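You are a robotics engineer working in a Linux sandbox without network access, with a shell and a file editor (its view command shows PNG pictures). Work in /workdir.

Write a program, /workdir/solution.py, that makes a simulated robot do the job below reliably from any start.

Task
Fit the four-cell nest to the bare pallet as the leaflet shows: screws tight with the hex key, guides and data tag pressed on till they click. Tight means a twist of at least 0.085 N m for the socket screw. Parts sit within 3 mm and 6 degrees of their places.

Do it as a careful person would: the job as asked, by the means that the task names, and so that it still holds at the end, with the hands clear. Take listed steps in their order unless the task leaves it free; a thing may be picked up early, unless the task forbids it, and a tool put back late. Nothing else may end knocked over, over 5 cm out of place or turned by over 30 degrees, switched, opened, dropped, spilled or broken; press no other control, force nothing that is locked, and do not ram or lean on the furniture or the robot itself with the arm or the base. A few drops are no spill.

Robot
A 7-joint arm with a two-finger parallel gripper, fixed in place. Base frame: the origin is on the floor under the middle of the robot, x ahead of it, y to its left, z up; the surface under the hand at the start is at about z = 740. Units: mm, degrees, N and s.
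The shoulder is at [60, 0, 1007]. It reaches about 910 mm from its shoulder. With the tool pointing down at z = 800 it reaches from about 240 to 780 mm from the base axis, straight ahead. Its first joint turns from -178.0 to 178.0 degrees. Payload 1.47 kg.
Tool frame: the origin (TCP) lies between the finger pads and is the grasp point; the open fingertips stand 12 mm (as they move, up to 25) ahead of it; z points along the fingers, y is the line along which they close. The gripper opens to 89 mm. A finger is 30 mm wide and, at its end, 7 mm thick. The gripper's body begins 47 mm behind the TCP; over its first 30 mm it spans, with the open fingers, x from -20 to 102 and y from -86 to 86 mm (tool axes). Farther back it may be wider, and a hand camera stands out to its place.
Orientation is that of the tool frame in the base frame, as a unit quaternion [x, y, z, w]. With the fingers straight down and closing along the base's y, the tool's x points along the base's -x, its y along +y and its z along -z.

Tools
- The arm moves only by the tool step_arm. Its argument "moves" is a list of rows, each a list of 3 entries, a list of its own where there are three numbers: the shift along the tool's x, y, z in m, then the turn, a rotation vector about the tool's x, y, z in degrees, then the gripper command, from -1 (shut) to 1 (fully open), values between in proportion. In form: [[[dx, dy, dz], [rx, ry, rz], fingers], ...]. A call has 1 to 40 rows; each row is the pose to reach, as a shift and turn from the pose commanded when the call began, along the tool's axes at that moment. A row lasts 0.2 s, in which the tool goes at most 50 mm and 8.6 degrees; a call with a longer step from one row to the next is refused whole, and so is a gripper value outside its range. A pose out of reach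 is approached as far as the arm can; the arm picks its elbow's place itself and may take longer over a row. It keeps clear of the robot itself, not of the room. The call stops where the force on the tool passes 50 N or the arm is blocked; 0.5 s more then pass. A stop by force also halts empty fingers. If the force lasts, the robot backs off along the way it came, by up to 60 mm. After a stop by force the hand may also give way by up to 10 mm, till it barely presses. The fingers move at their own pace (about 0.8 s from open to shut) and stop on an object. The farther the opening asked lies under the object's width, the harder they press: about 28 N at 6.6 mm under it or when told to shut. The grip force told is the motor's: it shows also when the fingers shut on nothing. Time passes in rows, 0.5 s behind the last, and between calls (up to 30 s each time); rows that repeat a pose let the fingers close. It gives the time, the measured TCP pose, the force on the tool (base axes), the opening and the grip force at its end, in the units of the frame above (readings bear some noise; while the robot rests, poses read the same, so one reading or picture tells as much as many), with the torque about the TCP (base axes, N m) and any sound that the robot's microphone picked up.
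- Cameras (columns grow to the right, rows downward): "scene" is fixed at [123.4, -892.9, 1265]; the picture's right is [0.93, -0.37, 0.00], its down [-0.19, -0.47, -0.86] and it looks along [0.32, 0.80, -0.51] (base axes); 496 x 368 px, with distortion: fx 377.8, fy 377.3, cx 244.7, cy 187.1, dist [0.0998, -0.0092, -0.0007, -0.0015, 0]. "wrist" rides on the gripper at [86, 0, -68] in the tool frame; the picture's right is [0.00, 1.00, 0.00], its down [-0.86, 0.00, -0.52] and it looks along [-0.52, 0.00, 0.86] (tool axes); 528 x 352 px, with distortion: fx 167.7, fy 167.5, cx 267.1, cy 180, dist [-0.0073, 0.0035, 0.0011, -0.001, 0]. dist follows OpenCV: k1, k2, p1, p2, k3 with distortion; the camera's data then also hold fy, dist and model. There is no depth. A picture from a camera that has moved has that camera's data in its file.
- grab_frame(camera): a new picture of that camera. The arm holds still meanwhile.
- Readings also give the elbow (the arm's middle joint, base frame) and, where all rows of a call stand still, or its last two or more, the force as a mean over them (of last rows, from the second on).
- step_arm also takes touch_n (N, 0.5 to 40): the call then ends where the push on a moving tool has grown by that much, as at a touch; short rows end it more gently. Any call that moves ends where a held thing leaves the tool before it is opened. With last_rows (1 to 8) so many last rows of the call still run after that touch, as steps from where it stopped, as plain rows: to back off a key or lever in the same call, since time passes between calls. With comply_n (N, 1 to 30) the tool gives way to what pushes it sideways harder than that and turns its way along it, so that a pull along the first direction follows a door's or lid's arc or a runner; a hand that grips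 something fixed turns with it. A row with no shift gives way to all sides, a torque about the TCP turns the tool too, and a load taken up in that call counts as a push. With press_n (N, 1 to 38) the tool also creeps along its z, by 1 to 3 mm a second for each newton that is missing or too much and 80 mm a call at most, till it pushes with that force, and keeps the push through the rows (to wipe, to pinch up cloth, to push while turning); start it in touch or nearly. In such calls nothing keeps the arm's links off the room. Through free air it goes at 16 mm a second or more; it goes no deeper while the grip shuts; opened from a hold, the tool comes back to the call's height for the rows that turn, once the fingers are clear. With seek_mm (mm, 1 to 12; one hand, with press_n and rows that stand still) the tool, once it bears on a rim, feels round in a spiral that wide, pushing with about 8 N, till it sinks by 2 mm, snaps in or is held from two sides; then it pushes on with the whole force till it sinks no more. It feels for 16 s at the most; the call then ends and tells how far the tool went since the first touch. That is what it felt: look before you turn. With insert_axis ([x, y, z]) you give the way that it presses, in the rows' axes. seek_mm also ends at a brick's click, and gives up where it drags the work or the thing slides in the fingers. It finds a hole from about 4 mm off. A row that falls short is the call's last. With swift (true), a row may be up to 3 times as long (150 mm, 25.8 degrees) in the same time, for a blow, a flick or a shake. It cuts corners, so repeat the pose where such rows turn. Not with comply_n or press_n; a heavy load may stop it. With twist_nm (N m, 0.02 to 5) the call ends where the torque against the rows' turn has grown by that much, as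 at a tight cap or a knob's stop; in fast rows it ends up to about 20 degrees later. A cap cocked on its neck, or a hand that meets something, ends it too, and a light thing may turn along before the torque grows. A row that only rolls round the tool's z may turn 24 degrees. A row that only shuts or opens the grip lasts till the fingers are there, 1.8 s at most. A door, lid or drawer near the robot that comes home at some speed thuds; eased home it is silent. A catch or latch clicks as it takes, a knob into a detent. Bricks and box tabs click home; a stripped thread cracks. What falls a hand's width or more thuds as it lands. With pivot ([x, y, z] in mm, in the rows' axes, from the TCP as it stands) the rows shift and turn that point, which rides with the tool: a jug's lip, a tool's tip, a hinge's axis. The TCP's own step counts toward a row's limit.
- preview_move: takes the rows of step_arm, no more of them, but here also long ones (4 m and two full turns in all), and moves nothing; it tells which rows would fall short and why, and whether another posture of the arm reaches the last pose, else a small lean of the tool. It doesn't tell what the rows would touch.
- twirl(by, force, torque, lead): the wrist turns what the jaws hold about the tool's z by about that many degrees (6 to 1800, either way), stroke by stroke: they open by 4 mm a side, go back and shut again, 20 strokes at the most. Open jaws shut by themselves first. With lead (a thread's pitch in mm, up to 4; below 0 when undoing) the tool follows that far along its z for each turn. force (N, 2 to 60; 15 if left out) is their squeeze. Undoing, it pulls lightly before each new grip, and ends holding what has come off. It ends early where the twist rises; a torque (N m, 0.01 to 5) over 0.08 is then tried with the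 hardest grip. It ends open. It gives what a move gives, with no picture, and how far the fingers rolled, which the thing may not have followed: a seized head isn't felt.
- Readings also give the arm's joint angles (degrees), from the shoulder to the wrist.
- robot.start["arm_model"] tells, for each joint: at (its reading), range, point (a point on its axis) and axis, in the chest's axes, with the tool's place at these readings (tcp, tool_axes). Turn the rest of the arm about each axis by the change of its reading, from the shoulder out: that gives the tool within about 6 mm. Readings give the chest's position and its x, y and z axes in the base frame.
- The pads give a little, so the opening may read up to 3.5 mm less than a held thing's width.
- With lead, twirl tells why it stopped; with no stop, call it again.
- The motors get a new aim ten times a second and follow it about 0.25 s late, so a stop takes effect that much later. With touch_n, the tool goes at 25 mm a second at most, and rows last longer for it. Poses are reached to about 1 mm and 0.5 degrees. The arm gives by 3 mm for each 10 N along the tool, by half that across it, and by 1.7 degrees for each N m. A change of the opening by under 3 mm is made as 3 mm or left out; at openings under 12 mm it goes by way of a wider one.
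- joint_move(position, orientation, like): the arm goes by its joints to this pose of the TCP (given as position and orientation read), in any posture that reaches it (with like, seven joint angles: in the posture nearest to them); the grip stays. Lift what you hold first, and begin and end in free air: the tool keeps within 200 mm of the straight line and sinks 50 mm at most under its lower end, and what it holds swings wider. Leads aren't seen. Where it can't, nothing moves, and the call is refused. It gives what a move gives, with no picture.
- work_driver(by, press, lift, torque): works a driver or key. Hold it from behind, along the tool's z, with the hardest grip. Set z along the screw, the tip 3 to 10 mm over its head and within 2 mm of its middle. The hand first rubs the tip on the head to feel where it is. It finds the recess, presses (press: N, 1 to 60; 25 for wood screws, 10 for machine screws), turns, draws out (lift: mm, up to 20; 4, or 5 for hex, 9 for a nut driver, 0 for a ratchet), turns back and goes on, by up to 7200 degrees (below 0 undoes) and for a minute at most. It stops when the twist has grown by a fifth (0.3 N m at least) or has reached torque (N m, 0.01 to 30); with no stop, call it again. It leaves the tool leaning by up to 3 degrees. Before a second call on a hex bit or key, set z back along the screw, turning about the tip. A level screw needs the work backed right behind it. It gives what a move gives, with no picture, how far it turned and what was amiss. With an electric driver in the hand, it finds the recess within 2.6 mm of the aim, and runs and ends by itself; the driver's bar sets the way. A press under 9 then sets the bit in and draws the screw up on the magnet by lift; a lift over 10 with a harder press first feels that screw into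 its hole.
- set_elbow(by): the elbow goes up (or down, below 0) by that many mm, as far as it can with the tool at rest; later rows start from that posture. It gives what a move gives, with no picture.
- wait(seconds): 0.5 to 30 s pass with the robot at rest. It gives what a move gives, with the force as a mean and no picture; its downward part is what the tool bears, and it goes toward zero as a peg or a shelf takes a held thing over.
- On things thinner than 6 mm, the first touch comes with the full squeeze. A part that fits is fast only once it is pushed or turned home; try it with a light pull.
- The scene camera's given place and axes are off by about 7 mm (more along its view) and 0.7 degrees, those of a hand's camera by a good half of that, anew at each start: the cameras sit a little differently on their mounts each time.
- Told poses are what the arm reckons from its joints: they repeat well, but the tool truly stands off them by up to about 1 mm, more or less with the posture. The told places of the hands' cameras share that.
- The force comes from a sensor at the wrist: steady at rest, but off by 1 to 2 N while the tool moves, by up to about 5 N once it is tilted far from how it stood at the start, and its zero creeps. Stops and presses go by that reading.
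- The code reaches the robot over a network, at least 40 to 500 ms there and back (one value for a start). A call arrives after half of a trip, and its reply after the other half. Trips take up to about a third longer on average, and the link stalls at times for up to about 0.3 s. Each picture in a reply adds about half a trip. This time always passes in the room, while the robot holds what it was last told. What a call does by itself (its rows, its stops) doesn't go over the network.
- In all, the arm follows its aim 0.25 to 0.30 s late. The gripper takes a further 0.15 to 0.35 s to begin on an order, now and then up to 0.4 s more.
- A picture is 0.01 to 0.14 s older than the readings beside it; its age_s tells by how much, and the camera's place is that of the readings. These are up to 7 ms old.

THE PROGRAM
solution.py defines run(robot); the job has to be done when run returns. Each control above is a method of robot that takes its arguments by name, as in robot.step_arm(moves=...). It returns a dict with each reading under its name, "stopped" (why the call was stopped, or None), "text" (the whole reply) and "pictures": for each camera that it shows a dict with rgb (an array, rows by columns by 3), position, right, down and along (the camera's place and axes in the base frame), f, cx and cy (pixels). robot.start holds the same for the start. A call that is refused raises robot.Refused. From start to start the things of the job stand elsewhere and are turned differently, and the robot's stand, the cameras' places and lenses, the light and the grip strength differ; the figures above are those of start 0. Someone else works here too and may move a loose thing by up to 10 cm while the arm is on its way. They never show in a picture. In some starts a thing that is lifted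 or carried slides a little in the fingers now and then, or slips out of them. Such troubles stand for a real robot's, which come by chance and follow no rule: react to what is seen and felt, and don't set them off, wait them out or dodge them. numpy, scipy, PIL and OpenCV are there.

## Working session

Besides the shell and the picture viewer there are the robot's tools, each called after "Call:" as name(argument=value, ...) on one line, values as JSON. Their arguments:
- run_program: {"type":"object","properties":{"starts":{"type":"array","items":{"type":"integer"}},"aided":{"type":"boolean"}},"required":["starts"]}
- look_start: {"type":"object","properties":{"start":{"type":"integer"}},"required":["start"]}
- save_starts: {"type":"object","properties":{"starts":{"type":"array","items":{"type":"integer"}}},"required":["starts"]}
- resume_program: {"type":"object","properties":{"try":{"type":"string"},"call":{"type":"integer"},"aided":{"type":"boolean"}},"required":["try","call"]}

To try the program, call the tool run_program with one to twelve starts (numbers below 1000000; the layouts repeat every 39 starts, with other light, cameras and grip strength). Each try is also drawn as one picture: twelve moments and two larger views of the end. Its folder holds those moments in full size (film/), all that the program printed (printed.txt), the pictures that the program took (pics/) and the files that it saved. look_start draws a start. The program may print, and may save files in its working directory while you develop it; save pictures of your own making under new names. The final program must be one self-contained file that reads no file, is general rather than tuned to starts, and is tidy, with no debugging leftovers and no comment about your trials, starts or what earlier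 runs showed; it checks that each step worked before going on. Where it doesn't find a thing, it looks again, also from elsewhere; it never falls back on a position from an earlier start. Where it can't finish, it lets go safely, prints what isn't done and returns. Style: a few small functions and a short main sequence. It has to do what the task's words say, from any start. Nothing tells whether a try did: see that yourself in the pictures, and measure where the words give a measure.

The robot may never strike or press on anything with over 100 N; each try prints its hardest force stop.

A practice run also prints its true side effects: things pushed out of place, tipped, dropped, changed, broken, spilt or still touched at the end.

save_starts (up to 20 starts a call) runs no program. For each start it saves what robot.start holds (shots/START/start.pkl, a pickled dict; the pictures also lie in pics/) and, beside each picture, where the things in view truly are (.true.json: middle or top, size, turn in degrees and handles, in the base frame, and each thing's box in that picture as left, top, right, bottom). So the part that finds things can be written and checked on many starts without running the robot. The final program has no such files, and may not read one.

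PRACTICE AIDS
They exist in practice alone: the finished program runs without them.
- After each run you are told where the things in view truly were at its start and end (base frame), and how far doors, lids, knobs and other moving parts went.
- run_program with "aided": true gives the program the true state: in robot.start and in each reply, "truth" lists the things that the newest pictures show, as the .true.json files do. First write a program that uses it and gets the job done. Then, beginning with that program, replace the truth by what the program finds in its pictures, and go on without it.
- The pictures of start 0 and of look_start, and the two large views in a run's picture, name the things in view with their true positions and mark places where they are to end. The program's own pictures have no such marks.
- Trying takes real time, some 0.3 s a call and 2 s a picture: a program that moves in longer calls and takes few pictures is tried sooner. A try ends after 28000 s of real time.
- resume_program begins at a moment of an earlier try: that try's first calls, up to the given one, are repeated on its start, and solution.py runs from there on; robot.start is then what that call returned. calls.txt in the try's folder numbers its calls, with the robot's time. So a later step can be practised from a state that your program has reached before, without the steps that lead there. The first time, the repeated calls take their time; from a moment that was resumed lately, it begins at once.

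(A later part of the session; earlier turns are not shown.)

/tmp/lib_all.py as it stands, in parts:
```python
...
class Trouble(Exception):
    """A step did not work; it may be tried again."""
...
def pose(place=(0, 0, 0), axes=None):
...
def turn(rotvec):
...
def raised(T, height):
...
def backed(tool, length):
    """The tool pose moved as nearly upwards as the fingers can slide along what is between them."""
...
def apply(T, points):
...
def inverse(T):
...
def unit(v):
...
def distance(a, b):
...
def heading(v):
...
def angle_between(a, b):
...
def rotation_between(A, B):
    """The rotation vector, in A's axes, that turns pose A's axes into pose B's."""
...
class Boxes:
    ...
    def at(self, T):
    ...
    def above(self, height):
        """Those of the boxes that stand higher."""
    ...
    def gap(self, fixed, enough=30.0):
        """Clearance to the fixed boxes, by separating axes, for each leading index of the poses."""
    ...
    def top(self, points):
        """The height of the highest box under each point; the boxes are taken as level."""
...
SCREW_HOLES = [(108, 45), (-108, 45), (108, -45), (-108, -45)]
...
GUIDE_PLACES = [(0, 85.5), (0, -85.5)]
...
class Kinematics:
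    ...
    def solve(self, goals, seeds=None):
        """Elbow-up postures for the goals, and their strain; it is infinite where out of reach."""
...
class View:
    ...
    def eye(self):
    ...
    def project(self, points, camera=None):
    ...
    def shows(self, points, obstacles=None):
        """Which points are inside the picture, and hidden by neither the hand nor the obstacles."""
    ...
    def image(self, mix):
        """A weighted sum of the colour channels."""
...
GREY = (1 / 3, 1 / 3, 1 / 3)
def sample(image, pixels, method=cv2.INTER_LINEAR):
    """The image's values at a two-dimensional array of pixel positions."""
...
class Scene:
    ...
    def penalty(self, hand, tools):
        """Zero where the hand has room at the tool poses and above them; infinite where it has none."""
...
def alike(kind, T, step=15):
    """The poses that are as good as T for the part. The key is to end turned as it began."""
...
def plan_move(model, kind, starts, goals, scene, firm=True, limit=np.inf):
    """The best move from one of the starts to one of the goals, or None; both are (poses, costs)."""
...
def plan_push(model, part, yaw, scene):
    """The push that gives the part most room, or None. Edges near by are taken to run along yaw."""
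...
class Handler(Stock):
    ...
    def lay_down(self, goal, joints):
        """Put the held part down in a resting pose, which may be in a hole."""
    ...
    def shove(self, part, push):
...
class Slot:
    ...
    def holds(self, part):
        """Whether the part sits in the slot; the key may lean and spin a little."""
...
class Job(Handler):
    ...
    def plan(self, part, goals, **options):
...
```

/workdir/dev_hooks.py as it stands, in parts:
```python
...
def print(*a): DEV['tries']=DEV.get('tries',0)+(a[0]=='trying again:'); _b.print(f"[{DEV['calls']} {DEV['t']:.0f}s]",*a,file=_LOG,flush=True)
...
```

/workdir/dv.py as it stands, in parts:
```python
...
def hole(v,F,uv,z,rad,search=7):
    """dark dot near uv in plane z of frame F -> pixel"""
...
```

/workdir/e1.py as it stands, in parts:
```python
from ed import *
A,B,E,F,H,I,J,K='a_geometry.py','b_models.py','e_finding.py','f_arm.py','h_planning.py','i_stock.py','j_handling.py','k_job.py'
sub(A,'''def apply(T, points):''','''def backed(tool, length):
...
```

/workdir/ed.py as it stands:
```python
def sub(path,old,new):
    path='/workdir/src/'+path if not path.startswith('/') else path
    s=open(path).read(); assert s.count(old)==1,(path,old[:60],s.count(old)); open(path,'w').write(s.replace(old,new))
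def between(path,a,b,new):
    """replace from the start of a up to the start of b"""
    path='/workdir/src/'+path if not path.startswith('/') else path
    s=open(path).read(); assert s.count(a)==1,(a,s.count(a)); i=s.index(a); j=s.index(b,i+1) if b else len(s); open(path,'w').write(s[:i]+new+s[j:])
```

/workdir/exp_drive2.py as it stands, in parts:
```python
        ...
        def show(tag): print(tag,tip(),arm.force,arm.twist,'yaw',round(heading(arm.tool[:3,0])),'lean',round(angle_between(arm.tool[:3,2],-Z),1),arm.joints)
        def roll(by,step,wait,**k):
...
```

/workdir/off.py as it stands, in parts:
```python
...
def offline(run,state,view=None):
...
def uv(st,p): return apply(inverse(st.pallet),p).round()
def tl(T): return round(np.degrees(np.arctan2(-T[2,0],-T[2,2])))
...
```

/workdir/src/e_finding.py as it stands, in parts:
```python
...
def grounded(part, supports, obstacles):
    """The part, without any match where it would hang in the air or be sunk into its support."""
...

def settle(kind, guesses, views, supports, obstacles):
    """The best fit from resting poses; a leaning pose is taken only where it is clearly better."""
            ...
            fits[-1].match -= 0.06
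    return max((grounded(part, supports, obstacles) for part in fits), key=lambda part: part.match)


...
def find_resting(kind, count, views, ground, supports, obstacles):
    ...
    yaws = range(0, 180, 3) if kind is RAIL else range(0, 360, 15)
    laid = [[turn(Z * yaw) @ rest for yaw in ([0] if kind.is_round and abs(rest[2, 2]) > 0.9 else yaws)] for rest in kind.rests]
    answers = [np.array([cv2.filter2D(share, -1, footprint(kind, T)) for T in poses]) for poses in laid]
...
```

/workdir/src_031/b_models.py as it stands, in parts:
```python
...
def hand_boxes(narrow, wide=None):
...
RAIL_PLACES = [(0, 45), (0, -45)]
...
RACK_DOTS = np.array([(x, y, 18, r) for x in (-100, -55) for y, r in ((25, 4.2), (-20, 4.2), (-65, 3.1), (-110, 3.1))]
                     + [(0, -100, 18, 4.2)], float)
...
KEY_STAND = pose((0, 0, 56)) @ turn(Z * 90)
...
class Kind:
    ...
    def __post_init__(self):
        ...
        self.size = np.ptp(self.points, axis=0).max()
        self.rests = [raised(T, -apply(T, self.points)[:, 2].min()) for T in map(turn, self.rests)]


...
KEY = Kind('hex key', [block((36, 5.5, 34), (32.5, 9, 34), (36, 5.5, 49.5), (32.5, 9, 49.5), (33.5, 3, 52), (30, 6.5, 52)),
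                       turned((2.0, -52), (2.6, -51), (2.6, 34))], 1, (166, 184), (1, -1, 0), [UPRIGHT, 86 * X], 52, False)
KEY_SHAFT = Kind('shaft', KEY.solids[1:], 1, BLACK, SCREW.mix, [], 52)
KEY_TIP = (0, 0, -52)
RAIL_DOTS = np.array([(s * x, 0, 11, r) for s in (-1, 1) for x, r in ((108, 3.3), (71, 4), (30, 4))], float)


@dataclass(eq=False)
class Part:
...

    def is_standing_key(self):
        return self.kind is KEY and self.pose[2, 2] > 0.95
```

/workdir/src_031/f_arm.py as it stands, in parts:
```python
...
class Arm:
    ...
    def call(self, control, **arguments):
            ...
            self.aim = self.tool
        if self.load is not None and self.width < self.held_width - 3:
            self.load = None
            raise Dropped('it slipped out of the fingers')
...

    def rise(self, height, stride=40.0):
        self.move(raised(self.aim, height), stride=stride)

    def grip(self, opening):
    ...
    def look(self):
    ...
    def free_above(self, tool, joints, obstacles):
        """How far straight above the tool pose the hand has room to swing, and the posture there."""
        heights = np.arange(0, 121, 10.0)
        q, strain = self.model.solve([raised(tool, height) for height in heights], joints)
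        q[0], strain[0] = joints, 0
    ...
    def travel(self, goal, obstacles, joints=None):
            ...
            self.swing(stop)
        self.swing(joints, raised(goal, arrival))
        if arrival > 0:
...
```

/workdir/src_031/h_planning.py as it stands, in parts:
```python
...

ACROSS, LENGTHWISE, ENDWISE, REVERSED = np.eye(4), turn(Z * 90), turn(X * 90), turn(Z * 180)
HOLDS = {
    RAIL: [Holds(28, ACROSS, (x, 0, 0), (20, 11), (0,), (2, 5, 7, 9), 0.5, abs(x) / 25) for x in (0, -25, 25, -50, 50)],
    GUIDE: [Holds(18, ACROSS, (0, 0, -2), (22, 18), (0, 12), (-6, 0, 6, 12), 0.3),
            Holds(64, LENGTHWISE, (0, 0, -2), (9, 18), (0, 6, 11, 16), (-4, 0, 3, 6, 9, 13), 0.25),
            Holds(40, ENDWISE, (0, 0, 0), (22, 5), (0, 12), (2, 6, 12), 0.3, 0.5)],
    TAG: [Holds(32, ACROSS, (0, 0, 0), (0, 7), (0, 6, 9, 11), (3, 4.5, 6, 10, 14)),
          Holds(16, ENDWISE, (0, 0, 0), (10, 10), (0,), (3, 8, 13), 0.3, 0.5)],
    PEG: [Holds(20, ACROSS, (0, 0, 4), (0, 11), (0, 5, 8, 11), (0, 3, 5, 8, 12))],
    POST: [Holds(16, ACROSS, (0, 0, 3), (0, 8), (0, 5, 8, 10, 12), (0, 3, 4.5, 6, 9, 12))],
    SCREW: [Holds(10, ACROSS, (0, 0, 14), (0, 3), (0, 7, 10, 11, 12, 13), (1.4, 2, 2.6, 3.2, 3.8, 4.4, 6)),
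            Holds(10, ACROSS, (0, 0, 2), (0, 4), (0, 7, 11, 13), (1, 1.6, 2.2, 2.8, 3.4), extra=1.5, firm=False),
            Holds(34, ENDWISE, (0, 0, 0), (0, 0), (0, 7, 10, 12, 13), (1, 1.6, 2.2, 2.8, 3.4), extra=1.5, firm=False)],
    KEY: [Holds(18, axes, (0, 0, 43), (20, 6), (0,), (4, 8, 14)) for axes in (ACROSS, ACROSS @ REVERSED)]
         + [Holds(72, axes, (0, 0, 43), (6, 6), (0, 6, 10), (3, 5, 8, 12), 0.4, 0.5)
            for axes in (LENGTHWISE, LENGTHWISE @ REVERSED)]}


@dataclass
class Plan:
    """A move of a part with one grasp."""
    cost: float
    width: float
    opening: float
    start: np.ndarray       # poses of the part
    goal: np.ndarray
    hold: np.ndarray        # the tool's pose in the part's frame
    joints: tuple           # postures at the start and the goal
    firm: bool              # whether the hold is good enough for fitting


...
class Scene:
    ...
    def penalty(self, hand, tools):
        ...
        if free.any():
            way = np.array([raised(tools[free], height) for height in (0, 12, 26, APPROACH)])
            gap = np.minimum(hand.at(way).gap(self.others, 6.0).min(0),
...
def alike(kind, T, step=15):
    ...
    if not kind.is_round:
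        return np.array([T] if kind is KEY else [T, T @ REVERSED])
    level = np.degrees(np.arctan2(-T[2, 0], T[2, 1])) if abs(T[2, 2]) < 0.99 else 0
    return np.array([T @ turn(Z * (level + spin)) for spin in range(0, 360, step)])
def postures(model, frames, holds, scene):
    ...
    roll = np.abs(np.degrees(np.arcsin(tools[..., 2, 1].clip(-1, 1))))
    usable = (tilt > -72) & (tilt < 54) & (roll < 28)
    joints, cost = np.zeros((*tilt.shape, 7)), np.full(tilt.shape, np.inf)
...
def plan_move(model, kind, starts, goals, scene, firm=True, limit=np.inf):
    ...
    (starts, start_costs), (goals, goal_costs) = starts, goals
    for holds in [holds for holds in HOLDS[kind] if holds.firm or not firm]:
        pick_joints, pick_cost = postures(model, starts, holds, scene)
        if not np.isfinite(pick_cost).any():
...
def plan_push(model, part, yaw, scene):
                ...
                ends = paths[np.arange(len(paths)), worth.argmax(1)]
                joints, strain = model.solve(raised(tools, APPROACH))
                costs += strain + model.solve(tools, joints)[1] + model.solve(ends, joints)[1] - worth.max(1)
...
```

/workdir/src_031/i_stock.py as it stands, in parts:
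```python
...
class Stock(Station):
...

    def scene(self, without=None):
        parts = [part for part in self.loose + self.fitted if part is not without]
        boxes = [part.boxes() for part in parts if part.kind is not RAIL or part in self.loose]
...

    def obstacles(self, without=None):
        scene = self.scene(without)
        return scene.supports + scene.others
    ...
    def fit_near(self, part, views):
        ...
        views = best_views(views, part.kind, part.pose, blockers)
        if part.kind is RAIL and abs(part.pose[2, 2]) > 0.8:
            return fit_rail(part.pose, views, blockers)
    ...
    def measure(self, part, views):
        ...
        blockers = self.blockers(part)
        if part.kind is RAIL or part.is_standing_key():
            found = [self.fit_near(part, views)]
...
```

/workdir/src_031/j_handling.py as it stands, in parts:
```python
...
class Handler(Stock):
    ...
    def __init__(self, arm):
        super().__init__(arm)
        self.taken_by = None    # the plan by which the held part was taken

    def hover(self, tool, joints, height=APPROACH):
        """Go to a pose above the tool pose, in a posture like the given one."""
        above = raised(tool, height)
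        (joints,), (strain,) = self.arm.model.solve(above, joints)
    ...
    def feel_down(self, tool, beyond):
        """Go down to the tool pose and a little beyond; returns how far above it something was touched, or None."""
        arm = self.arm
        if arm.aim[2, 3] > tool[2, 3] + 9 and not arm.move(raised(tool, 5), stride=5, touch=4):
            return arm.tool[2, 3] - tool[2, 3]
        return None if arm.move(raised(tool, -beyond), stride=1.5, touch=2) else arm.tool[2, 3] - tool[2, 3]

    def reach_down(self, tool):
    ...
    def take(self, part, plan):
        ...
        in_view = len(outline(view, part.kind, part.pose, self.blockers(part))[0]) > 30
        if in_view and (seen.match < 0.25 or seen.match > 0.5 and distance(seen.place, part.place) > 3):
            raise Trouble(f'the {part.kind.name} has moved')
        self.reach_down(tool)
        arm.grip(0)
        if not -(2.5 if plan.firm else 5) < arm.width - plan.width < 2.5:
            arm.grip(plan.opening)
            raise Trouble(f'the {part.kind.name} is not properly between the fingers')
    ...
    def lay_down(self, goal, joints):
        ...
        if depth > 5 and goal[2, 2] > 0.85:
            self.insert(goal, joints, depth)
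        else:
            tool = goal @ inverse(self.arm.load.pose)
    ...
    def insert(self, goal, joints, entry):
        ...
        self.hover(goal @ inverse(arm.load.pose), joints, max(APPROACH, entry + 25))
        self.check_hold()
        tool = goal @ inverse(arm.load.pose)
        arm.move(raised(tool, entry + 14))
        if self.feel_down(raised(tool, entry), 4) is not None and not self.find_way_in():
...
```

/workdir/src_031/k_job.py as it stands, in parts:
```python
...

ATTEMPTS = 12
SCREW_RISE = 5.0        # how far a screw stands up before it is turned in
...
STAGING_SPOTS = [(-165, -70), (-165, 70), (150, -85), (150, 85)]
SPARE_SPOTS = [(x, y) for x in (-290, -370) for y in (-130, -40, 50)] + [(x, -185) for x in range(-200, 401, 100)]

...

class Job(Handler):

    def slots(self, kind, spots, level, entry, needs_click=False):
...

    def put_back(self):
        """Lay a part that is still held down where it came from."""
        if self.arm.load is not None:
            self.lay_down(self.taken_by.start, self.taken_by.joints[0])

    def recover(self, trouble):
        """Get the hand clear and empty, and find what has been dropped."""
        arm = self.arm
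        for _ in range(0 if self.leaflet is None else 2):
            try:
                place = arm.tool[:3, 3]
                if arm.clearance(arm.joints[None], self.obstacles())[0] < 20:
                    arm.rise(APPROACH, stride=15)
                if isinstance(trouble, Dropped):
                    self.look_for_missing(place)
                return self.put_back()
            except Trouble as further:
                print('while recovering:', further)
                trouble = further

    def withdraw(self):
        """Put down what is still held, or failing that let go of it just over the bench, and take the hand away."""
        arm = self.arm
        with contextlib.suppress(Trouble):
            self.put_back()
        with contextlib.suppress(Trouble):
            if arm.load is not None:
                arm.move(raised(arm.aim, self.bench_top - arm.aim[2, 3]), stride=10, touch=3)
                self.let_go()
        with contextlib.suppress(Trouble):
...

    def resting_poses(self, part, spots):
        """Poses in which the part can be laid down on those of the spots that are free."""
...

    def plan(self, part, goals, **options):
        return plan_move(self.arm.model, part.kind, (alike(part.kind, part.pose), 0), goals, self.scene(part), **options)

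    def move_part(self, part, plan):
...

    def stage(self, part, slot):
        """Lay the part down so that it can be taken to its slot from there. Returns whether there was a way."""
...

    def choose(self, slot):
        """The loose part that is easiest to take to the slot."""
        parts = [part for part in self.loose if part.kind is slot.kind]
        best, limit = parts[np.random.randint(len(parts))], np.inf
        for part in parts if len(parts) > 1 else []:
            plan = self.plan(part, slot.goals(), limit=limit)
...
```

View /workdir/v/a.png

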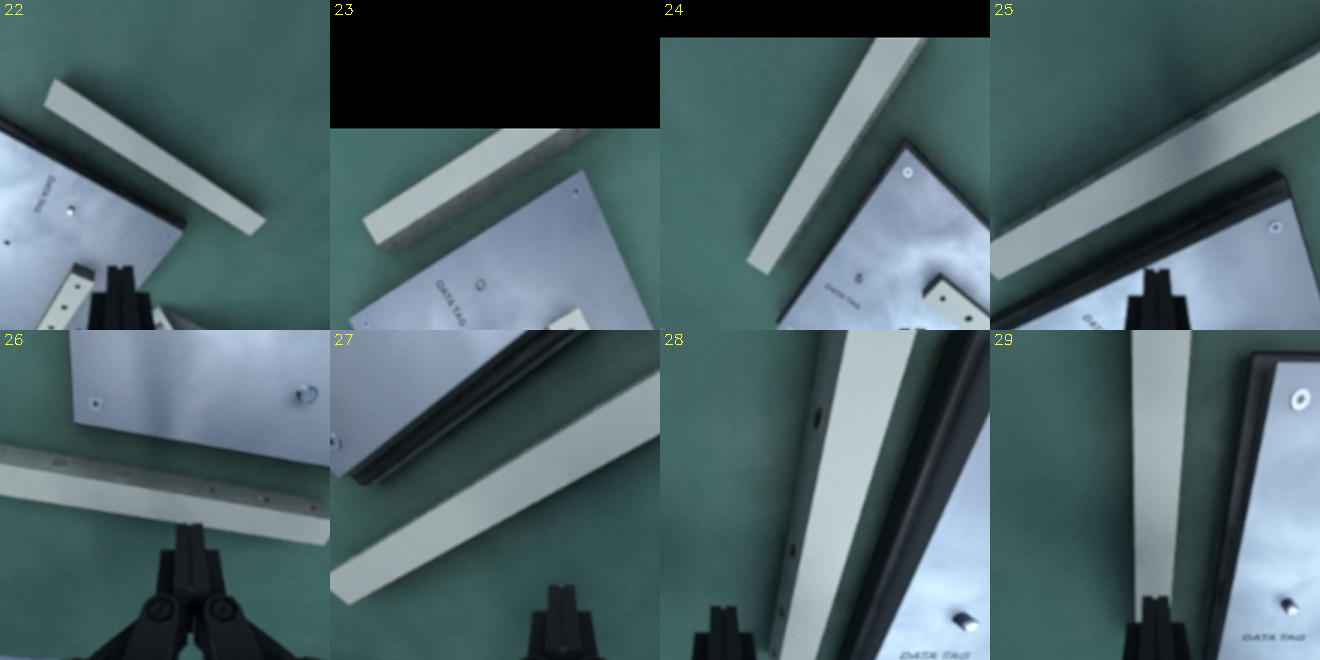

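```bash
cd /workdir
python3 - <<'EOF'
from ed import *
# --- models
sub('b_models.py','''        self.rests = [raised(T, -apply(T, self.points)[:, 2].min()) for T in map(turn, self.rests)]
''','''
    def laid(self, turns):
        """Its poses on a level at height zero, for the given turns."""
        return [raised(T, -apply(T, self.points)[:, 2].min()) for T in map(turn, turns)]
''')
sub('b_models.py','[UPRIGHT, 86 * X], 52, False)','[86 * X, 68 * Y], 52, False)')
sub('e_finding.py','for rest in kind.rests]','for rest in kind.laid(kind.rests)]')
# --- arm
sub('f_arm.py','''        if self.load is not None and self.width < self.held_width - 3:
''','''        if self.load is not None and (self.width < 1.5 or 'left the tool' in str(stopped)):
''')
sub('f_arm.py','''    def rise(self, height, stride=40.0):
        self.move(raised(self.aim, height), stride=stride)
''','''    def away(self, tool, height):
        """The pose from which the hand comes down to the tool pose, and to which it leaves it."""
        return backed(tool, height) if self.load is None else raised(tool, height)

    def rise(self, height, stride=40.0):
        self.move(self.away(self.aim, height), stride=stride)
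''')
sub('f_arm.py','''        q, strain = self.model.solve([raised(tool, height) for height in heights], joints)''','''        q, strain = self.model.solve([self.away(tool, height) for height in heights], joints)''')
sub('f_arm.py','''        """How far straight above the tool pose''','''        """How far above the tool pose''')
sub('f_arm.py','self.swing(joints, raised(goal, arrival))','self.swing(joints, self.away(goal, arrival))')
# --- planning
between('h_planning.py','ACROSS, LENGTHWISE, ENDWISE, REVERSED =','@dataclass\nclass Plan','''ACROSS, LENGTHWISE, ENDWISE, REVERSED = np.eye(4), turn(Z * 90), turn(X * 90), turn(Z * 180)


def slanting_holds(length, thickness, depths):
    """Holds at any angle to a lying pin, which swings into line as the fingers shut."""
    return [Holds(length * abs(np.sin(angle)) + thickness * np.cos(angle), turn(X * np.degrees(angle)), (0, 0, 0), (0, 0),
                  (0, 5, 9), depths, extra=7.0, firm=False) for angle in np.radians([*range(-75, -10, 15), *range(15, 91, 15)])]


HOLDS = {
    RAIL: [Holds(28, ACROSS, (x, 0, 0), (20, 11), (0,), (2, 5, 7, 9), 0.5, abs(x) / 25) for x in (0, -25, 25, -50, 50)]
          + [Holds(width, axes, (x, 0, 0), (20, 12), (0,), (-4, -2, 0, 4), 0.3, 3 + abs(x) / 25, False)
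             for width, axes in ((28, ACROSS), (22, ENDWISE)) for x in (0, -50, 50)],
    GUIDE: [Holds(18, ACROSS, (0, 0, -2), (22, 18), (0, 12), (-6, 0, 6, 12), 0.3),
            Holds(64, LENGTHWISE, (0, 0, -2), (9, 18), (0, 6, 11, 16), (-4, 0, 3, 6, 9, 13), 0.25),
            Holds(40, ENDWISE, (0, 0, 0), (22, 5), (0, 12), (2, 6, 12), 0.3, 0.5)],
    TAG: [Holds(32, ACROSS, (0, 0, 0), (0, 7), (0, 6, 9, 11), (3, 4.5, 6, 10, 14)),
          Holds(16, ENDWISE, (0, 0, 0), (10, 10), (0,), (3, 8, 13), 0.3, 0.5)],
    PEG: [Holds(20, ACROSS, (0, 0, 4), (0, 11), (0, 5, 8, 11), (0, 3, 5, 8, 12))] + slanting_holds(38, 18, (3, 6)),
    POST: [Holds(16, ACROSS, (0, 0, 3), (0, 8), (0, 5, 8, 10, 12), (0, 3, 4.5, 6, 9, 12))] + slanting_holds(32, 14, (3, 5)),
    SCREW: [Holds(10, ACROSS, (0, 0, 14), (0, 3), (0, 7, 10, 11, 12, 13), (1.4, 2, 2.6, 3.2, 3.8, 4.4, 6)),
            Holds(10, ACROSS, (0, 0, 2), (0, 4), (0, 7, 11, 13), (1, 1.6, 2.2, 2.8, 3.4), extra=1.5, firm=False),
            Holds(34, ENDWISE, (0, 0, 0), (0, 0), (0, 7, 10, 12, 13), (1, 1.6, 2.2, 2.8, 3.4), extra=1.5, firm=False)]
           + slanting_holds(34, 9, (1.6, 2.4, 3.2)),
    KEY: [Holds(18, axes, (0, 0, 43), (20, 6), (0,), (4, 8, 14)) for axes in (ACROSS, REVERSED)]
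         + [Holds(72, axes, (0, 0, 43), (6, 6), (0, 6, 10), (3, 5, 8, 12), 0.4, 0.5) for axes in (LENGTHWISE, LENGTHWISE @ REVERSED)]
         + [Holds(18, axes, (x, 0, 43), (10, 6), (0,), (2, 5), 0.4, 2.0, False) for axes in (ENDWISE, ENDWISE @ REVERSED) for x in (-22, 22)]}


''')
sub('h_planning.py','''            way = np.array([raised(tools[free], height) for height in (0, 12, 26, APPROACH)])''','''            way = np.array([backed(tools[free], height) for height in (0, 12, 26, APPROACH)])''')
sub('h_planning.py','''        return np.array([T] if kind is KEY else [T, T @ REVERSED])''','''        return np.array([T] if kind is KEY and T[2, 2] > 0.95 else [T, T @ REVERSED])''')
sub('h_planning.py','''    usable = (tilt > -72) & (tilt < 54) & (roll < 28)''','''    usable = (tilt > -72) & (tilt < 54) & (roll < np.clip(roll.min() + 1, 28, 66))''')
sub('h_planning.py','''    for holds in [holds for holds in HOLDS[kind] if holds.firm or not firm]:
        pick_joints''','''    for holds in HOLDS[kind]:
        if firm and not holds.firm or holds.costs.min() >= limit:
            continue
        pick_joints''')
sub('h_planning.py','model.solve(raised(tools, APPROACH))','model.solve(backed(tools, APPROACH))')
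# --- stock
sub('i_stock.py','''    def scene(self, without=None):
        parts = [part for part in self.loose + self.fitted if part is not without]''','''    def scene(self, *without):
        parts = [part for part in self.loose + self.fitted if part not in without]''')
sub('i_stock.py','''    def obstacles(self, without=None):
        scene = self.scene(without)''','''    def obstacles(self, *without):
        scene = self.scene(*without)''')
# --- handling
sub('j_handling.py','''        self.taken_by = None    # the plan by which the held part was taken
''','''        self.taken_by = None    # the plan by which the held part was taken
        self.doubted = 0 * Z    # where a last look before a grasp has called for a closer one
''')
sub('j_handling.py','above = raised(tool, height)','above = self.arm.away(tool, height)')
sub('j_handling.py','''        if arm.aim[2, 3] > tool[2, 3] + 9 and not arm.move(raised(tool, 5), stride=5, touch=4):
            return arm.tool[2, 3] - tool[2, 3]
        return None if arm.move(raised(tool, -beyond), stride=1.5, touch=2) else arm.tool[2, 3] - tool[2, 3]
''','''        if arm.aim[2, 3] > tool[2, 3] + 9 and not arm.move(arm.away(tool, 5), stride=5, touch=4):
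            return arm.tool[2, 3] - tool[2, 3]
        return None if arm.move(arm.away(tool, -beyond), stride=1.5, touch=2) else arm.tool[2, 3] - tool[2, 3]
''')
sub('j_handling.py','''        if in_view and (seen.match < 0.25 or seen.match > 0.5 and distance(seen.place, part.place) > 3):
            raise Trouble(f'the {part.kind.name} has moved')
        self.reach_down(tool)
        arm.grip(0)
        if not -(2.5 if plan.firm else 5) < arm.width - plan.width < 2.5:
''','''        amiss = seen.match < 0.25 or seen.match > 0.5 and distance(seen.place, part.place) > 3
        if in_view and amiss and distance(part.place, self.doubted) > 2:
            self.doubted = part.place
            raise Trouble(f'the {part.kind.name} seems to have moved')
        self.reach_down(tool)
        arm.grip(0)
        if not (abs(arm.width - plan.width) < 2.5 if plan.firm else 2 < arm.width < plan.width + 4):
''')
sub('j_handling.py','''            self.insert(goal, joints, depth)
        else:''','''            if not self.insert(goal, joints, depth):
                raise Trouble(f'the {kind.name} does not go into its hole')
        else:''')
sub('j_handling.py','''        self.check_hold()
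        tool = goal @ inverse(arm.load.pose)
        arm.move(raised(tool, entry + 14))''','''        self.check_hold()
        tool = goal @ inverse(arm.load.pose)
        arm.move(raised(tool, entry + 14))''')
sub('j_handling.py','''        arm = self.arm
        if arm.load.kind is KEY:
            view = arm.look()''','''        arm = self.arm
        if abs(arm.width - arm.held_width) > 3:
            raise Trouble(f'the {arm.load.kind.name} has shifted in the fingers')
        if arm.load.kind is KEY:
            view = arm.look()''')
EOF
grep -n "rests" src/*.py
```

```text
src/b_models.py:89:    rests: list             # turns that lay it down stably
src/e_finding.py:133:    """A rail's level pose T, pitched and raised so that it rests on whatever is under it."""
src/e_finding.py:147:    laid = [[turn(Z * yaw) @ rest for yaw in ([0] if kind.is_round and abs(rest[2, 2]) > 0.9 else yaws)] for rest in kind.laid(kind.rests)]
src/k_job.py:96:        rests = [rest for rest in part.kind.rests if rest[2, 2] > -0.5 and not (part.kind is KEY and rest[2, 2] > 0.5)]
src/k_job.py:98:                           for T in frames for yaw in range(0, 360, 30) for rest in rests], (-1, 4, 4))
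```

```bash
cd /workdir && python3 - <<'EOF'
from ed import *
between('k_job.py','    def put_back(self):','    def recover(self','''    def put_back(self):
        """Lay a part that is still held down where it came from, or failing that on a free spot."""
        arm = self.arm
        for _ in range(2):
            try:
                return arm.load and self.lay_down(self.taken_by.start, self.taken_by.joints[0])
            except Dropped:
                raise
            except Trouble as trouble:
                print('while putting back:', trouble)
                arm.rise(APPROACH, stride=15)
        self.set_aside()

    def set_aside(self):
        """Lay the held part down on a free spot, as the present hold allows."""
        arm, kind = self.arm, self.arm.load.kind
        attitudes = [rotation_between(self.pallet, self.taken_by.start)] * (kind is not KEY)
        poses = self.resting_poses(arm.load, STAGING_SPOTS + SPARE_SPOTS, kind.rests + attitudes, spin=15)
        tools = poses @ inverse(arm.load.pose)
        tilts = angle_between(tools[:, :3, 2], -Z)
        poses, tools, tilts = poses[tilts < 72], tools[tilts < 72], tilts[tilts < 72]
        if len(poses):
            joints, strain = arm.model.solve(tools)
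            costs = strain + self.scene().penalty(hand_boxes(arm.width, arm.width + 8), tools) + tilts / 30
            if np.isfinite(costs.min()):
                return self.lay_down(poses[costs.argmin()], joints[costs.argmin()])
        raise Trouble(f'there is no place to put the {kind.name} down')

''')
between('k_job.py','    def resting_poses(self','    def plan(self','''    def resting_poses(self, part, spots, turns, spin=180):
        """Poses with the given turns in which the part can be laid down on those of the spots that are free."""
        kind, supports, poses = part.kind, self.supports(), []
        places = apply(self.pallet, [(x, y, 0) for x, y in spots])
        places[:, 2] = supports.top(places)
        rests = np.array([turn(Z * yaw) @ rest for yaw in range(0, 360, 30) for rest in kind.laid(turns)])
        for place in places[np.isfinite(places[:, 2])]:
            laid = pose(place, self.pallet[:3, :3]) @ rests
            free = kind.boxes.at(laid).gap(self.obstacles(part).above(place[2] + 1.5)) > 13
            poses += [alike(kind, T, spin) for T in laid[free] if supports.top(apply(T, 0.8 * kind.points)).min() > place[2] - 1]
        return np.vstack([np.zeros((0, 4, 4))] + poses)

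''')
between('k_job.py','    def stage(self','    def choose(self','''    def plan_to_rest(self, part, spots, turns, *without):
        poses = self.resting_poses(part, spots, turns)
        return self.plan(part, (poses, 0), *without, firm=False) if len(poses) else None

    def plan_staging(self, part, slot):
        """A move that lays the part down so that it can be taken to its slot from there, or None."""
        if part.kind is RAIL:
            return self.plan_to_rest(part, [(0, 0)] + STAGING_SPOTS + SPARE_SPOTS, righting_turns(part))
        poses = self.resting_poses(part, STAGING_SPOTS + SPARE_SPOTS[:3], good_rests(part.kind))
        plan = self.plan(part, (poses, 0), firm=False) if len(poses) else None
        for _ in range(3 if plan else 0):
            onward = plan_move(self.arm.model, part.kind, (poses, 0), slot.goals(), self.scene(part))
            better = onward and self.plan(part, (alike(part.kind, onward.start), 0), firm=False)
            if onward is None or better:
                return better or plan
            poses = poses[np.abs(poses[:, 2, :3] @ onward.start[2, :3]) < 0.9]
            if not len(poses):
                break
        return plan

    def clear_away(self, part):
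        """Move a part that is in the way to a spare spot. Returns whether there was a way."""
        if part.is_standing_key():
            holes = [self.rack @ pose((x, y, 0)) @ KEY_STAND for x, y, _, radius in RACK_DOTS if radius < 3.5]
            self.persist(self.advance, Slot(KEY, max(holes, key=lambda hole: distance(hole[:3, 3], part.place)), 14))
            return True
        part = self.inspect(part)
        plan = self.plan_to_rest(part, SPARE_SPOTS, good_rests(part.kind))
        if plan:
            self.move_part(part, plan)
        return plan is not None

    def rearrange(self, part, slot):
        """Do one thing towards being able to take the part to its slot."""
        plan = self.plan_staging(part, slot)
        if plan is not None:
            return self.move_part(part, plan)
        gaps = {other: other.boxes().gap(part.boxes(), 90.0) for other in self.loose if other is not part}
        neighbours = sorted((other for other in gaps if gaps[other] < 90), key=gaps.get)
        for other in neighbours[:3]:
            if self.plan_to_rest(part, STAGING_SPOTS, good_rests(part.kind), other) and self.clear_away(other):
                return
        push = plan_push(self.arm.model, part, heading(self.pallet[:3, 0]), self.scene(part))
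        if push is not None:
            return self.shove(part, push)
        if not any(map(self.clear_away, neighbours)):
            raise Trouble(f'there is no way to take the {part.kind.name}')

''')
sub('k_job.py','''    def plan(self, part, goals, **options):
        return plan_move(self.arm.model, part.kind, (alike(part.kind, part.pose), 0), goals, self.scene(part), **options)
''','''    def plan(self, part, goals, *without, **options):
        return plan_move(self.arm.model, part.kind, (alike(part.kind, part.pose), 0), goals, self.scene(part, *without), **options)
''')
sub('k_job.py','''        best, limit = parts[np.random.randint(len(parts))], np.inf
''','''        best, limit = min(parts, key=lambda part: distance(part.place, self.arm.tool[:3, 3])), np.inf
''')
sub('k_job.py','ATTEMPTS = 12','ATTEMPTS = 16')
sub('k_job.py','''class Job(Handler):
''','''def good_rests(kind):
    return [rest for rest in kind.rests if rest is not INVERTED]


def righting_turns(rail):
    """Turns that stand a rail on an edge, from which it tips a quarter turn nearer to upright."""
    up = rail.pose[2, 2]
    return [UPRIGHT] if up > 0.8 else [42 * X, -42 * X] if up > -0.7 else [118 * X, -118 * X]


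class Job(Handler):
''')
# faces
sub('e_finding.py','''def settle(kind''','''def right_way_up(part, views, obstacles):
    """A part whose outline is the same upside down, turned as the dark holes in one of its faces show."""
    def darkness(T):
        dots, total = FACE_DOTS[part.kind], 0.0
        patch = np.array([(x, y, 0) for x in np.linspace(-1, 1, 7) for y in np.linspace(-1, 1, 7)])
        for view, dot in itertools.product(views, dots):
            middle, normal = apply(T, dot[:3]), T[:3, 2] * np.sign(dot[2])
            facing = normal @ unit(view.eye - middle)
            if facing > 0.15 and view.shows(middle[None] + normal, obstacles)[0]:
                inner, outer = (sample(view.image(GREY), view.project(apply(T, dot[:3] + reach * patch))[None]) for reach in (3, 8))
                total += facing * (0.75 - np.percentile(inner, 15) / np.median(outer).clip(1))
        return total

    if part.kind not in FACE_DOTS:
        return part
    return Part(part.kind, max(part.pose, part.pose @ turn(INVERTED), key=darkness), part.match)


def settle(kind''')
sub('e_finding.py','''    return max((grounded(part, supports, obstacles) for part in fits), key=lambda part: part.match)
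''','''    return right_way_up(max((grounded(part, supports, obstacles) for part in fits), key=lambda part: part.match), views, obstacles)
''')
sub('b_models.py','''for x, r in ((108, 3.3), (71, 4), (30, 4))], float)
''','''for x, r in ((108, 3.3), (71, 4), (30, 4))], float)
FACE_DOTS = {RAIL: RAIL_DOTS}
''')
sub('i_stock.py','if part.kind is RAIL and abs(part.pose[2, 2]) > 0.8:','if part.is_upright_rail():')
sub('i_stock.py','if part.kind is RAIL or part.is_standing_key():','if part.is_upright_rail() or part.is_standing_key():')
sub('b_models.py','''    def is_standing_key(self):''','''    def is_upright_rail(self):
        return self.kind is RAIL and self.pose[2, 2] > 0.8

    def is_standing_key(self):''')
EOF
cat > t10.py <<'EOF'
from off import *
st=offline('031_start1','state56',22); st.loose=[p for p in st.loose if p.kind is not RAIL]
for I in ((22,23,24),(25,26),(27,28),(28,29),(30,31)):
    V=[view('031_start1',i) for i in I]; t=time.time()
    R=st.find(RAIL,V,WHOLE_BENCH); print(I,[(uv(st,p.place),round(p.match,2),(p.pose[:3,2]@st.pallet[:3,:3]).round(1)) for p in R],round(time.time()-t,1))
    if I==(25,26): rail=R[0]
st.loose.append(rail); slot=st.slots(RAIL,RAIL_PLACES,0,12)[1]
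for name in ('side','inverted'):
    t=time.time(); print(st.plan(rail,slot.goals()),time.time()-t)
    t=time.time(); p=st.plan_staging(rail,slot); print(name,time.time()-t)
    if p: print(p.cost,p.width,uv(st,p.goal[:3,3]),(p.goal[:3,2]@st.pallet[:3,:3]).round(2),(p.goal[:3,0]@st.pallet[:3,:3]).round(2),p.hold[:3,3],tl(p.start@p.hold),tl(p.goal@p.hold))
    rail.pose=pose((*rail.place[:2],751))@turn(Z*heading(rail.pose[:3,0]))@turn(INVERTED)
EOF
python3 t10.py
```

```text
(22, 23, 24) [(array([-262.,   63.,  -13.]), np.float64(0.73), array([-1.,  0., -0.]))] 2.1
(25, 26) [(array([-261.,   62.,  -14.]), np.float64(0.64), array([-1.,  0., -0.]))] 1.5
(27, 28) [(array([-262.,   64.,  -14.]), np.float64(0.79), array([-1.,  0.,  0.]))] 1.1
(28, 29) [(array([-263.,   22.,  -14.]), np.float64(0.71), array([-1.,  0.,  0.]))] 1.0
(30, 31) [(array([-262.,   63.,  -16.]), np.float64(0.8), array([-1.,  0., -0.]))] 1.2
None 0.00044083595275878906
side 1.4641382694244385
10.739352910083394 22 [-370.   50.  -12.] [-0.58 -0.33  0.74] [-0.5   0.87  0.  ] [  0.   -25.06   0.  ] 0 0
None 0.14441990852355957
inverted 4.998354911804199
```

```bash
cd /workdir && python3 - <<'EOF'
from ed import *
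sub('k_job.py','''            poses += [alike(kind, T, spin) for T in laid[free] if supports.top(apply(T, 0.8 * kind.points)).min() > place[2] - 1]
''','''            poses += [alike(kind, T, spin) for T in laid[free] if supports.top(apply(T, core)).min() > place[2] - 1]
''')
sub('k_job.py','''        rests = np.array([turn(Z * yaw) @ rest''','''        core = np.clip(0.8 * kind.points, [-18, -50, -50], [18, 50, 50])
        rests = np.array([turn(Z * yaw) @ rest''')
sub('k_job.py','[(0, 0)] + STAGING_SPOTS + SPARE_SPOTS, righting_turns(part))','RAIL_SPOTS + SPARE_SPOTS, righting_turns(part))')
sub('k_job.py','''SPARE_SPOTS = [''','''RAIL_SPOTS = [(0, 0), (-150, -45), (150, -45), (-198, -70), (-198, 70), (198, -70), (-150, -99), (150, -99)]
SPARE_SPOTS = [''')
EOF
python3 t10.py | tail -6
```

```text
None 0.0005517005920410156
side 1.8967251777648926
10.739352910083394 22 [-370.   50.  -12.] [-0.58 -0.33  0.74] [-0.5   0.87  0.  ] [  0.   -25.06   0.  ] 0 0
None 0.14997220039367676
inverted 5.905273675918579
10.81906557830228 28 [198. -70.  18.] [ 0.    0.88 -0.47] [-1. -0. -0.] [-52.07   0.   -15.74] 7 7
```

```bash
cd /workdir && cat > simjob.py <<'EOF'
# kinematic dry run of the planning logic on the saved layouts
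import sys,builtins
from world import *
import lib
def dry(n,sign):
    st,_=world(n,sign); log=[]; arm=st.arm; arm.tool=pose((450,0,1000)); arm.clicks=0
    st.loose=[p for p in st.loose if p.kind is not RAIL]
    for s in st.slots(RAIL,RAIL_PLACES,0,12): st.fitted.append(Part(RAIL,s.pose))
    st.inspect=lambda p:p
    def take(p,pl): st.loose.remove(p); arm.load=Part(p.kind,inverse(pl.hold)); st.taken_by=pl; arm.tool=pl.goal@pl.hold; st.last=(p,pl)
    def lay(goal,j):
        p,pl=st.last; st.loose.append(Part(p.kind,goal)); arm.load=None
        log.append(f"stage:{p.kind.name[-5:]}{uv(st,p.place)[:2].astype(int).tolist()}w{pl.width:.0f}c{pl.cost:.0f}")
    def shove(p,pu):
        way=(pu.end[:3,3]-pu.start[:3,3]); log.append(f"PUSH:{p.kind.name[-5:]}{uv(st,p.place)[:2].astype(int).tolist()}{(way@st.pallet[:3,:3])[:2].round().astype(int).tolist()}{'s' if pu.on_shank else ''}")
        p.pose=pose(way*(1-3/np.linalg.norm(way))*(0.4 if pu.on_shank else 1))@p.pose
    def settle_in(slot,known):
        part=Part(slot.kind,slot.pose); st.loose=[o for o in st.loose if o is not known]
        if slot.kind is KEY: st.loose.append(part); log.append('KEYMOVE') if known is None else 0
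        else: st.fitted.append(part)
        if known is None and st.last[1].cost>6: log.append(f"hard:{slot.kind.name[-5:]}{uv(st,st.last[0].place)[:2].astype(int).tolist()}c{st.last[1].cost:.0f}")
        return True
    st.take,st.lay_down,st.shove,st.settle_in=take,lay,shove,settle_in
    st.insert=lambda *a:True; st.let_go=lambda:setattr(arm,'load',None); st.recover=lambda t:log.append('TROUBLE')
    t=time.time()
    for name,step,slot in steps(st)[2:]:
        if step.__name__=='tighten' or not any(p.kind is slot.kind for p in st.loose): continue
        try: st.persist(step,slot)
        except Stuck: log.append('STUCK'); break
    print(n,sign,round(time.time()-t),' '.join(log[:14]),len(log),flush=True)
for n in eval(sys.argv[1]):
    for sign in eval(sys.argv[2]):
        try: dry(n,sign)
        except IndexError as e: print(n,'no truth',e)
EOF
export OMP_NUM_THREADS=1 OPENBLAS_NUM_THREADS=1
(timeout 560 python3 simjob.py "range(0,39,2)" "[1]" > sim_a.txt 2>&1 &) ; timeout 560 python3 simjob.py "range(1,39,2)" "[1]" > sim_b.txt 2>&1; sleep 5; cat sim_a.txt sim_b.txt | grep -v "^trying" | sort -n | cut -c1-330
```

```text
                          ^^^^^
                          ^^^^^
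         ~~~^^^^^^^^
         ~~~^^^^^^^^
    for name,step,slot in steps(st)[2:]:
    for name,step,slot in steps(st)[2:]:
    try: dry(n,sign)
    try: dry(n,sign)
  File "/workdir/simjob.py", line 26, in dry
  File "/workdir/simjob.py", line 26, in dry
  File "/workdir/simjob.py", line 33, in <module>
  File "/workdir/simjob.py", line 33, in <module>
NameError: name 'steps' is not defined
NameError: name 'steps' is not defined
Traceback (most recent call last):
Traceback (most recent call last):
```

```bash
cd /workdir && cat lib.py | head -20; sed -i 's/^import lib$/exec(open("src\/z_main.py").read())/' simjob.py
export OMP_NUM_THREADS=1 OPENBLAS_NUM_THREADS=1
(timeout 560 python3 simjob.py "range(0,39,2)" "[1]" > sim_a.txt 2>&1 &) ; timeout 560 python3 simjob.py "range(1,39,2)" "[1]" > sim_b.txt 2>&1; sleep 5; cat sim_a.txt sim_b.txt | grep -v "^trying" | sort -n | cut -c1-330
```

```text
import glob
exec(compile(''.join(open(f).read() for f in sorted(glob.glob('/workdir/src/[a-y]_*.py'))),'/tmp/lib_all.py','exec'))
open('/tmp/lib_all.py','w').write(''.join(open(f).read() for f in sorted(glob.glob('/workdir/src/[a-y]_*.py'))))
import pickle, json, time
np.set_printoptions(precision=2,suppress=True,linewidth=170)
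def save(n,rgb): cv2.imwrite(n,np.clip(rgb,0,255).astype(np.uint8)[...,::-1])

def load_view(path,mount=None,correction=None):
    d=pickle.load(open(path,'rb'))
    v=View.__new__(View); v.rgb=d['rgb'].astype(np.float32); v.told=v.camera=d['told']; v.focal=d['focal']; v.centre=d['centre']; v.distortion=d['distortion']; v.opening=d['opening']; v.images={}; v.smooth=cv2.GaussianBlur(v.rgb,(0,0),0.55)
    v.read_tool=d['read_tool']; v.truth=d['truth']; v.path=path; v.call=d['call']
    return v.locate(d['mount'] if mount is None else mount, d['correction'] if correction is None else correction)
def load_run(run):
    S=pickle.load(open(f'{run}/state.pkl','rb'))
    V=[load_view(p,S['mount'],S['correction']) for p in sorted(glob.glob(f'{run}/view*.pkl'))]
    return S,V
0 1 60 PUSH:screw[221, 237][-29, -69] stage: post[196, -181]w16c0 stage:screw[422, 0]w34c6 stage:guide[-253, -175]w64c1 stage:guide[1, -182]w64c4 5
1 1 71 PUSH:screw[373, 191][-26, -64] PUSH:screw[348, 130][-15, 0] PUSH:screw[336, 130][-69, 29] stage:guide[217, -184]w40c4 4
2 1 56 stage:screw[253, 85]w34c6 stage:screw[341, 145]w34c5 KEYMOVE stage:screw[362, 89]w34c5 stage:screw[459, 41]w34c6 KEYMOVE stage:guide[63, -203]w64c2 7
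3 1 65 stage:screw[306, -112]w34c4 PUSH:screw[336, 90][40, 40]s stage:screw[351, 105]w34c5 stage:guide[-40, -178]w64c2 stage:guide[-205, -176]w64c4 5
4 1 37  0
5 1 35 stage:guide[-211, -173]w64c4 stage:guide[71, -214]w64c3 2
6 1 40 stage:screw[418, -105]w34c4 stage:guide[126, -173]w40c4 2
7 1 31 stage:screw[119, -163]w34c5 stage:guide[52, -164]w40c5 2
8 1 170 stage:screw[80, 152]w34c6 PUSH:screw[457, -3][29, -69] stage:guide[13, -180]w64c1 stage:guide[150, -85]w64c1 stage:guide[150, -85]w64c1 stage:guide[150, -85]w64c1 stage:guide[150, -85]w64c1 stage:guide[150, -85]w64c1 stage:guide[150, -85]w64c1 stage:guide[150, -85]w64c1 stage:guide[150, -85]w64c1 stage:guide[150, -85]w64
9 1 58 stage:screw[276, -188]w34c5 stage:screw[360, -57]w34c6 stage: post[479, -82]w32c7 stage: post[150, -85]w16c3 4
10 1 43 hard:screw[309, 219]c6 stage:screw[69, -162]w34c5 stage:screw[150, -85]w34c4 stage:screw[150, -85]w34c4 stage:screw[150, -85]w34c4 stage:screw[150, -85]w34c4 stage:screw[150, -85]w34c4 stage:screw[150, -85]w34c4 stage:screw[150, -85]w34c4 stage:screw[150, -85]w34c4 stage:screw[150, -85]w34c4 stage:screw[150, -85]w34c4 st
11 1 69 PUSH:screw[253, -65][0, -69] stage:screw[253, -131]w34c4 stage:screw[359, -32]w34c5 stage:guide[-106, -180]w64c1 stage:guide[295, -218]w64c4 stage:g peg[327, -142]w20c3 6
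12 1 56 PUSH:screw[235, -46][6, -26]s PUSH:screw[237, -55][4, -21]s PUSH:screw[239, -62][0, 39] PUSH:screw[239, -26][0, 39] PUSH:screw[239, 10][0, 39] PUSH:screw[239, 46][0, 75] stage:screw[239, 118]w34c5 stage:guide[-50, -182]w64c2 8
13 1 85 PUSH:screw[244, -93][0, 39] PUSH:screw[244, -57][0, -39] PUSH:screw[244, -93][0, -39] stage:guide[207, -180]w64c1 stage:screw[337, 137]w34c5 stage:guide[72, -212]w64c2 stage:guide[200, -185]w64c4 7
15 1 29 stage:guide[165, -196]w64c4 1
17 1 39 PUSH:screw[323, 90][-58, 24] stage:guide[273, -226]w64c3 2
19 1 29 stage:screw[195, -183]w34c5 stage:screw[466, -3]w34c5 2
```

```bash
cd /workdir && pkill -f simjob; cat > t11.py <<'EOF'
from world import *
for n,kind,sl in ((8,GUIDE,lambda st:st.slots(GUIDE,GUIDE_PLACES,0,10)),(10,SCREW,lambda st:st.slots(SCREW,SCREW_HOLES,27,23))):
    st,l=world(n,1); print(n,l,st.pallet[:3,3],heading(st.pallet[:3,0]),'leaf',uv(st,st.leaflet[:3,3]),heading(st.leaflet[:3,0])-heading(st.pallet[:3,0]))
    print([(p.kind.name[-5:],uv(st,p.place).astype(int).tolist()) for p in st.loose])
    st.loose=[p for p in st.loose if p.kind is not RAIL]
    for s in st.slots(RAIL,RAIL_PLACES,0,12): st.fitted.append(Part(RAIL,s.pose))
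    part=[p for p in st.loose if p.kind is kind][0]
    for slot in sl(st):
        for turns in good_rests(kind):
            poses=st.resting_poses(part,STAGING_SPOTS+SPARE_SPOTS[:3],[turns]); t=time.time()
            o=plan_move(st.arm.model,kind,(poses,0),slot.goals(),st.scene(part))
            print(uv(st,slot.pose[:3,3]),turns,len(poses),o and (round(o.cost,1),o.width,uv(st,o.start[:3,3]),tl(o.start@o.hold),tl(o.goal@o.hold)),round(time.time()-t,1))
EOF
python3 t11.py
```

```text
8 False [450. 387. 770.] -45.00000000000001 leaf [ -0. 200. -30.] 0.0
[('x key', [390, 30, 26]), ('rail', [-306, -43, -19]), (' post', [266, 219, -14]), (' post', [201, -165, -14]), ('rail', [-427, -37, -19]), (' post', [428, -46, -10]), (' post', [82, -181, -14]), ('g peg', [161, -163, -11]), ('guide', [13, -180, -21]), ('screw', [257, -158, -26]), ('screw', [457, -3, -26]), ('guide', [342, -171, -21]), ('screw', [80, 152, -26]), ('screw', [384, -37, -10]), ('a tag', [-88, -187, -22])]
[ 0. 85. 20.] [0. 0. 0.] 136 (np.float64(0.1), 64, array([150.,  85.,  20.]), 0, 0) 3.8
[ 0. 85. 20.] [90.  0.  0.] 104 None 1.0
[ 0. 85. 20.] [ 0. 90.  0.] 168 (np.float64(2.9), 18, array([-165.,  -70.,   32.]), 52, -38) 2.8
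[  0. -86.  20.] [0. 0. 0.] 136 (np.float64(0.1), 64, array([150., -85.,  20.]), 0, 0) 3.7
[  0. -86.  20.] [90.  0.  0.] 104 (np.float64(3.2), 64, array([-290.,   50.,  -21.]), 45, -45) 0.6
[  0. -86.  20.] [ 0. 90.  0.] 168 (np.float64(2.9), 18, array([-290.,  -40.,    2.]), 52, -38) 3.7
10 False [492.  55. 770.] -89.99999999999999 leaf [  0. 200. -30.] 0.0
[('x key', [390, 30, 26]), ('rail', [-283, 28, -19]), (' post', [321, 146, -14]), (' post', [267, -143, -14]), ('rail', [-415, -5, -19]), (' post', [438, -103, -14]), (' post', [304, -127, -14]), ('g peg', [254, 198, -11]), ('guide', [-52, -179, -21]), ('screw', [252, -80, -20]), ('screw', [283, -197, -26]), ('guide', [169, -175, -21]), ('screw', [69, -162, -26]), ('screw', [309, 219, -26]), ('a tag', [-175, -171, -22])]
[108.  45.  16.] [85.5  0.   0. ] 168 None 0.0
[-108.   45.   16.] [85.5  0.   0. ] 168 None 0.0
[108. -45.  16.] [85.5  0.   0. ] 168 None 0.0
[-108.  -45.   16.] [85.5  0.   0. ] 168 None 0.0
```

```bash
cd /workdir && python3 - <<'EOF'
from ed import *
sub('h_planning.py','level = np.degrees(np.arctan2(-T[2, 0], T[2, 1])) if','level = np.degrees(np.arctan2(T[2, 1], T[2, 0])) if')
between('k_job.py','    def plan_staging(self','    def clear_away(self','''    def plan_staging(self, part, slot):
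        """A move that lays the part down so that it can be taken to its slot from there, or None."""
        def onward(poses):
            return plan_move(self.arm.model, part.kind, (poses, 0), slot.goals(), self.scene(part))

        if part.kind is RAIL:
            return self.plan_to_rest(part, RAIL_SPOTS + SPARE_SPOTS, righting_turns(part))
        ways = []
        for rest in good_rests(part.kind):
            poses = self.resting_poses(part, STAGING_SPOTS + SPARE_SPOTS[:3], [rest])
            first = self.plan(part, (poses, 0), firm=False) if len(poses) else None
            second = first and onward(alike(part.kind, first.goal))
            if first and not second:
                second = onward(poses)
                better = second and self.plan(part, (alike(part.kind, second.start), 0), firm=False)
                if not better:
                    ways.append((np.random.uniform(20, 30) + 5 * (second is None), first))
                first = better
            if first:
                ways.append((first.cost + second.cost, first))
        return min(ways, key=lambda way: way[0], default=(0, None))[1]

''')
EOF
export OMP_NUM_THREADS=1 OPENBLAS_NUM_THREADS=1
(timeout 1500 python3 simjob.py "[8,10,14,16,18,20,22,24,26,28,30,32,34,36,38,0,2]" "[1]" > sim_a.txt 2>&1 &) ; timeout 1500 python3 simjob.py "[21,23,25,27,29,31,33,35,37,9,11,12,13,1,3,17]" "[1]" > sim_b.txt 2>&1; sleep 5; cat sim_a.txt sim_b.txt | grep -v "^trying" | sort -n | cut -c1-330
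```

```text
Still running in the background as job /tmp/bash_jobs.1000/7622b042caaf (pid 7206).
```

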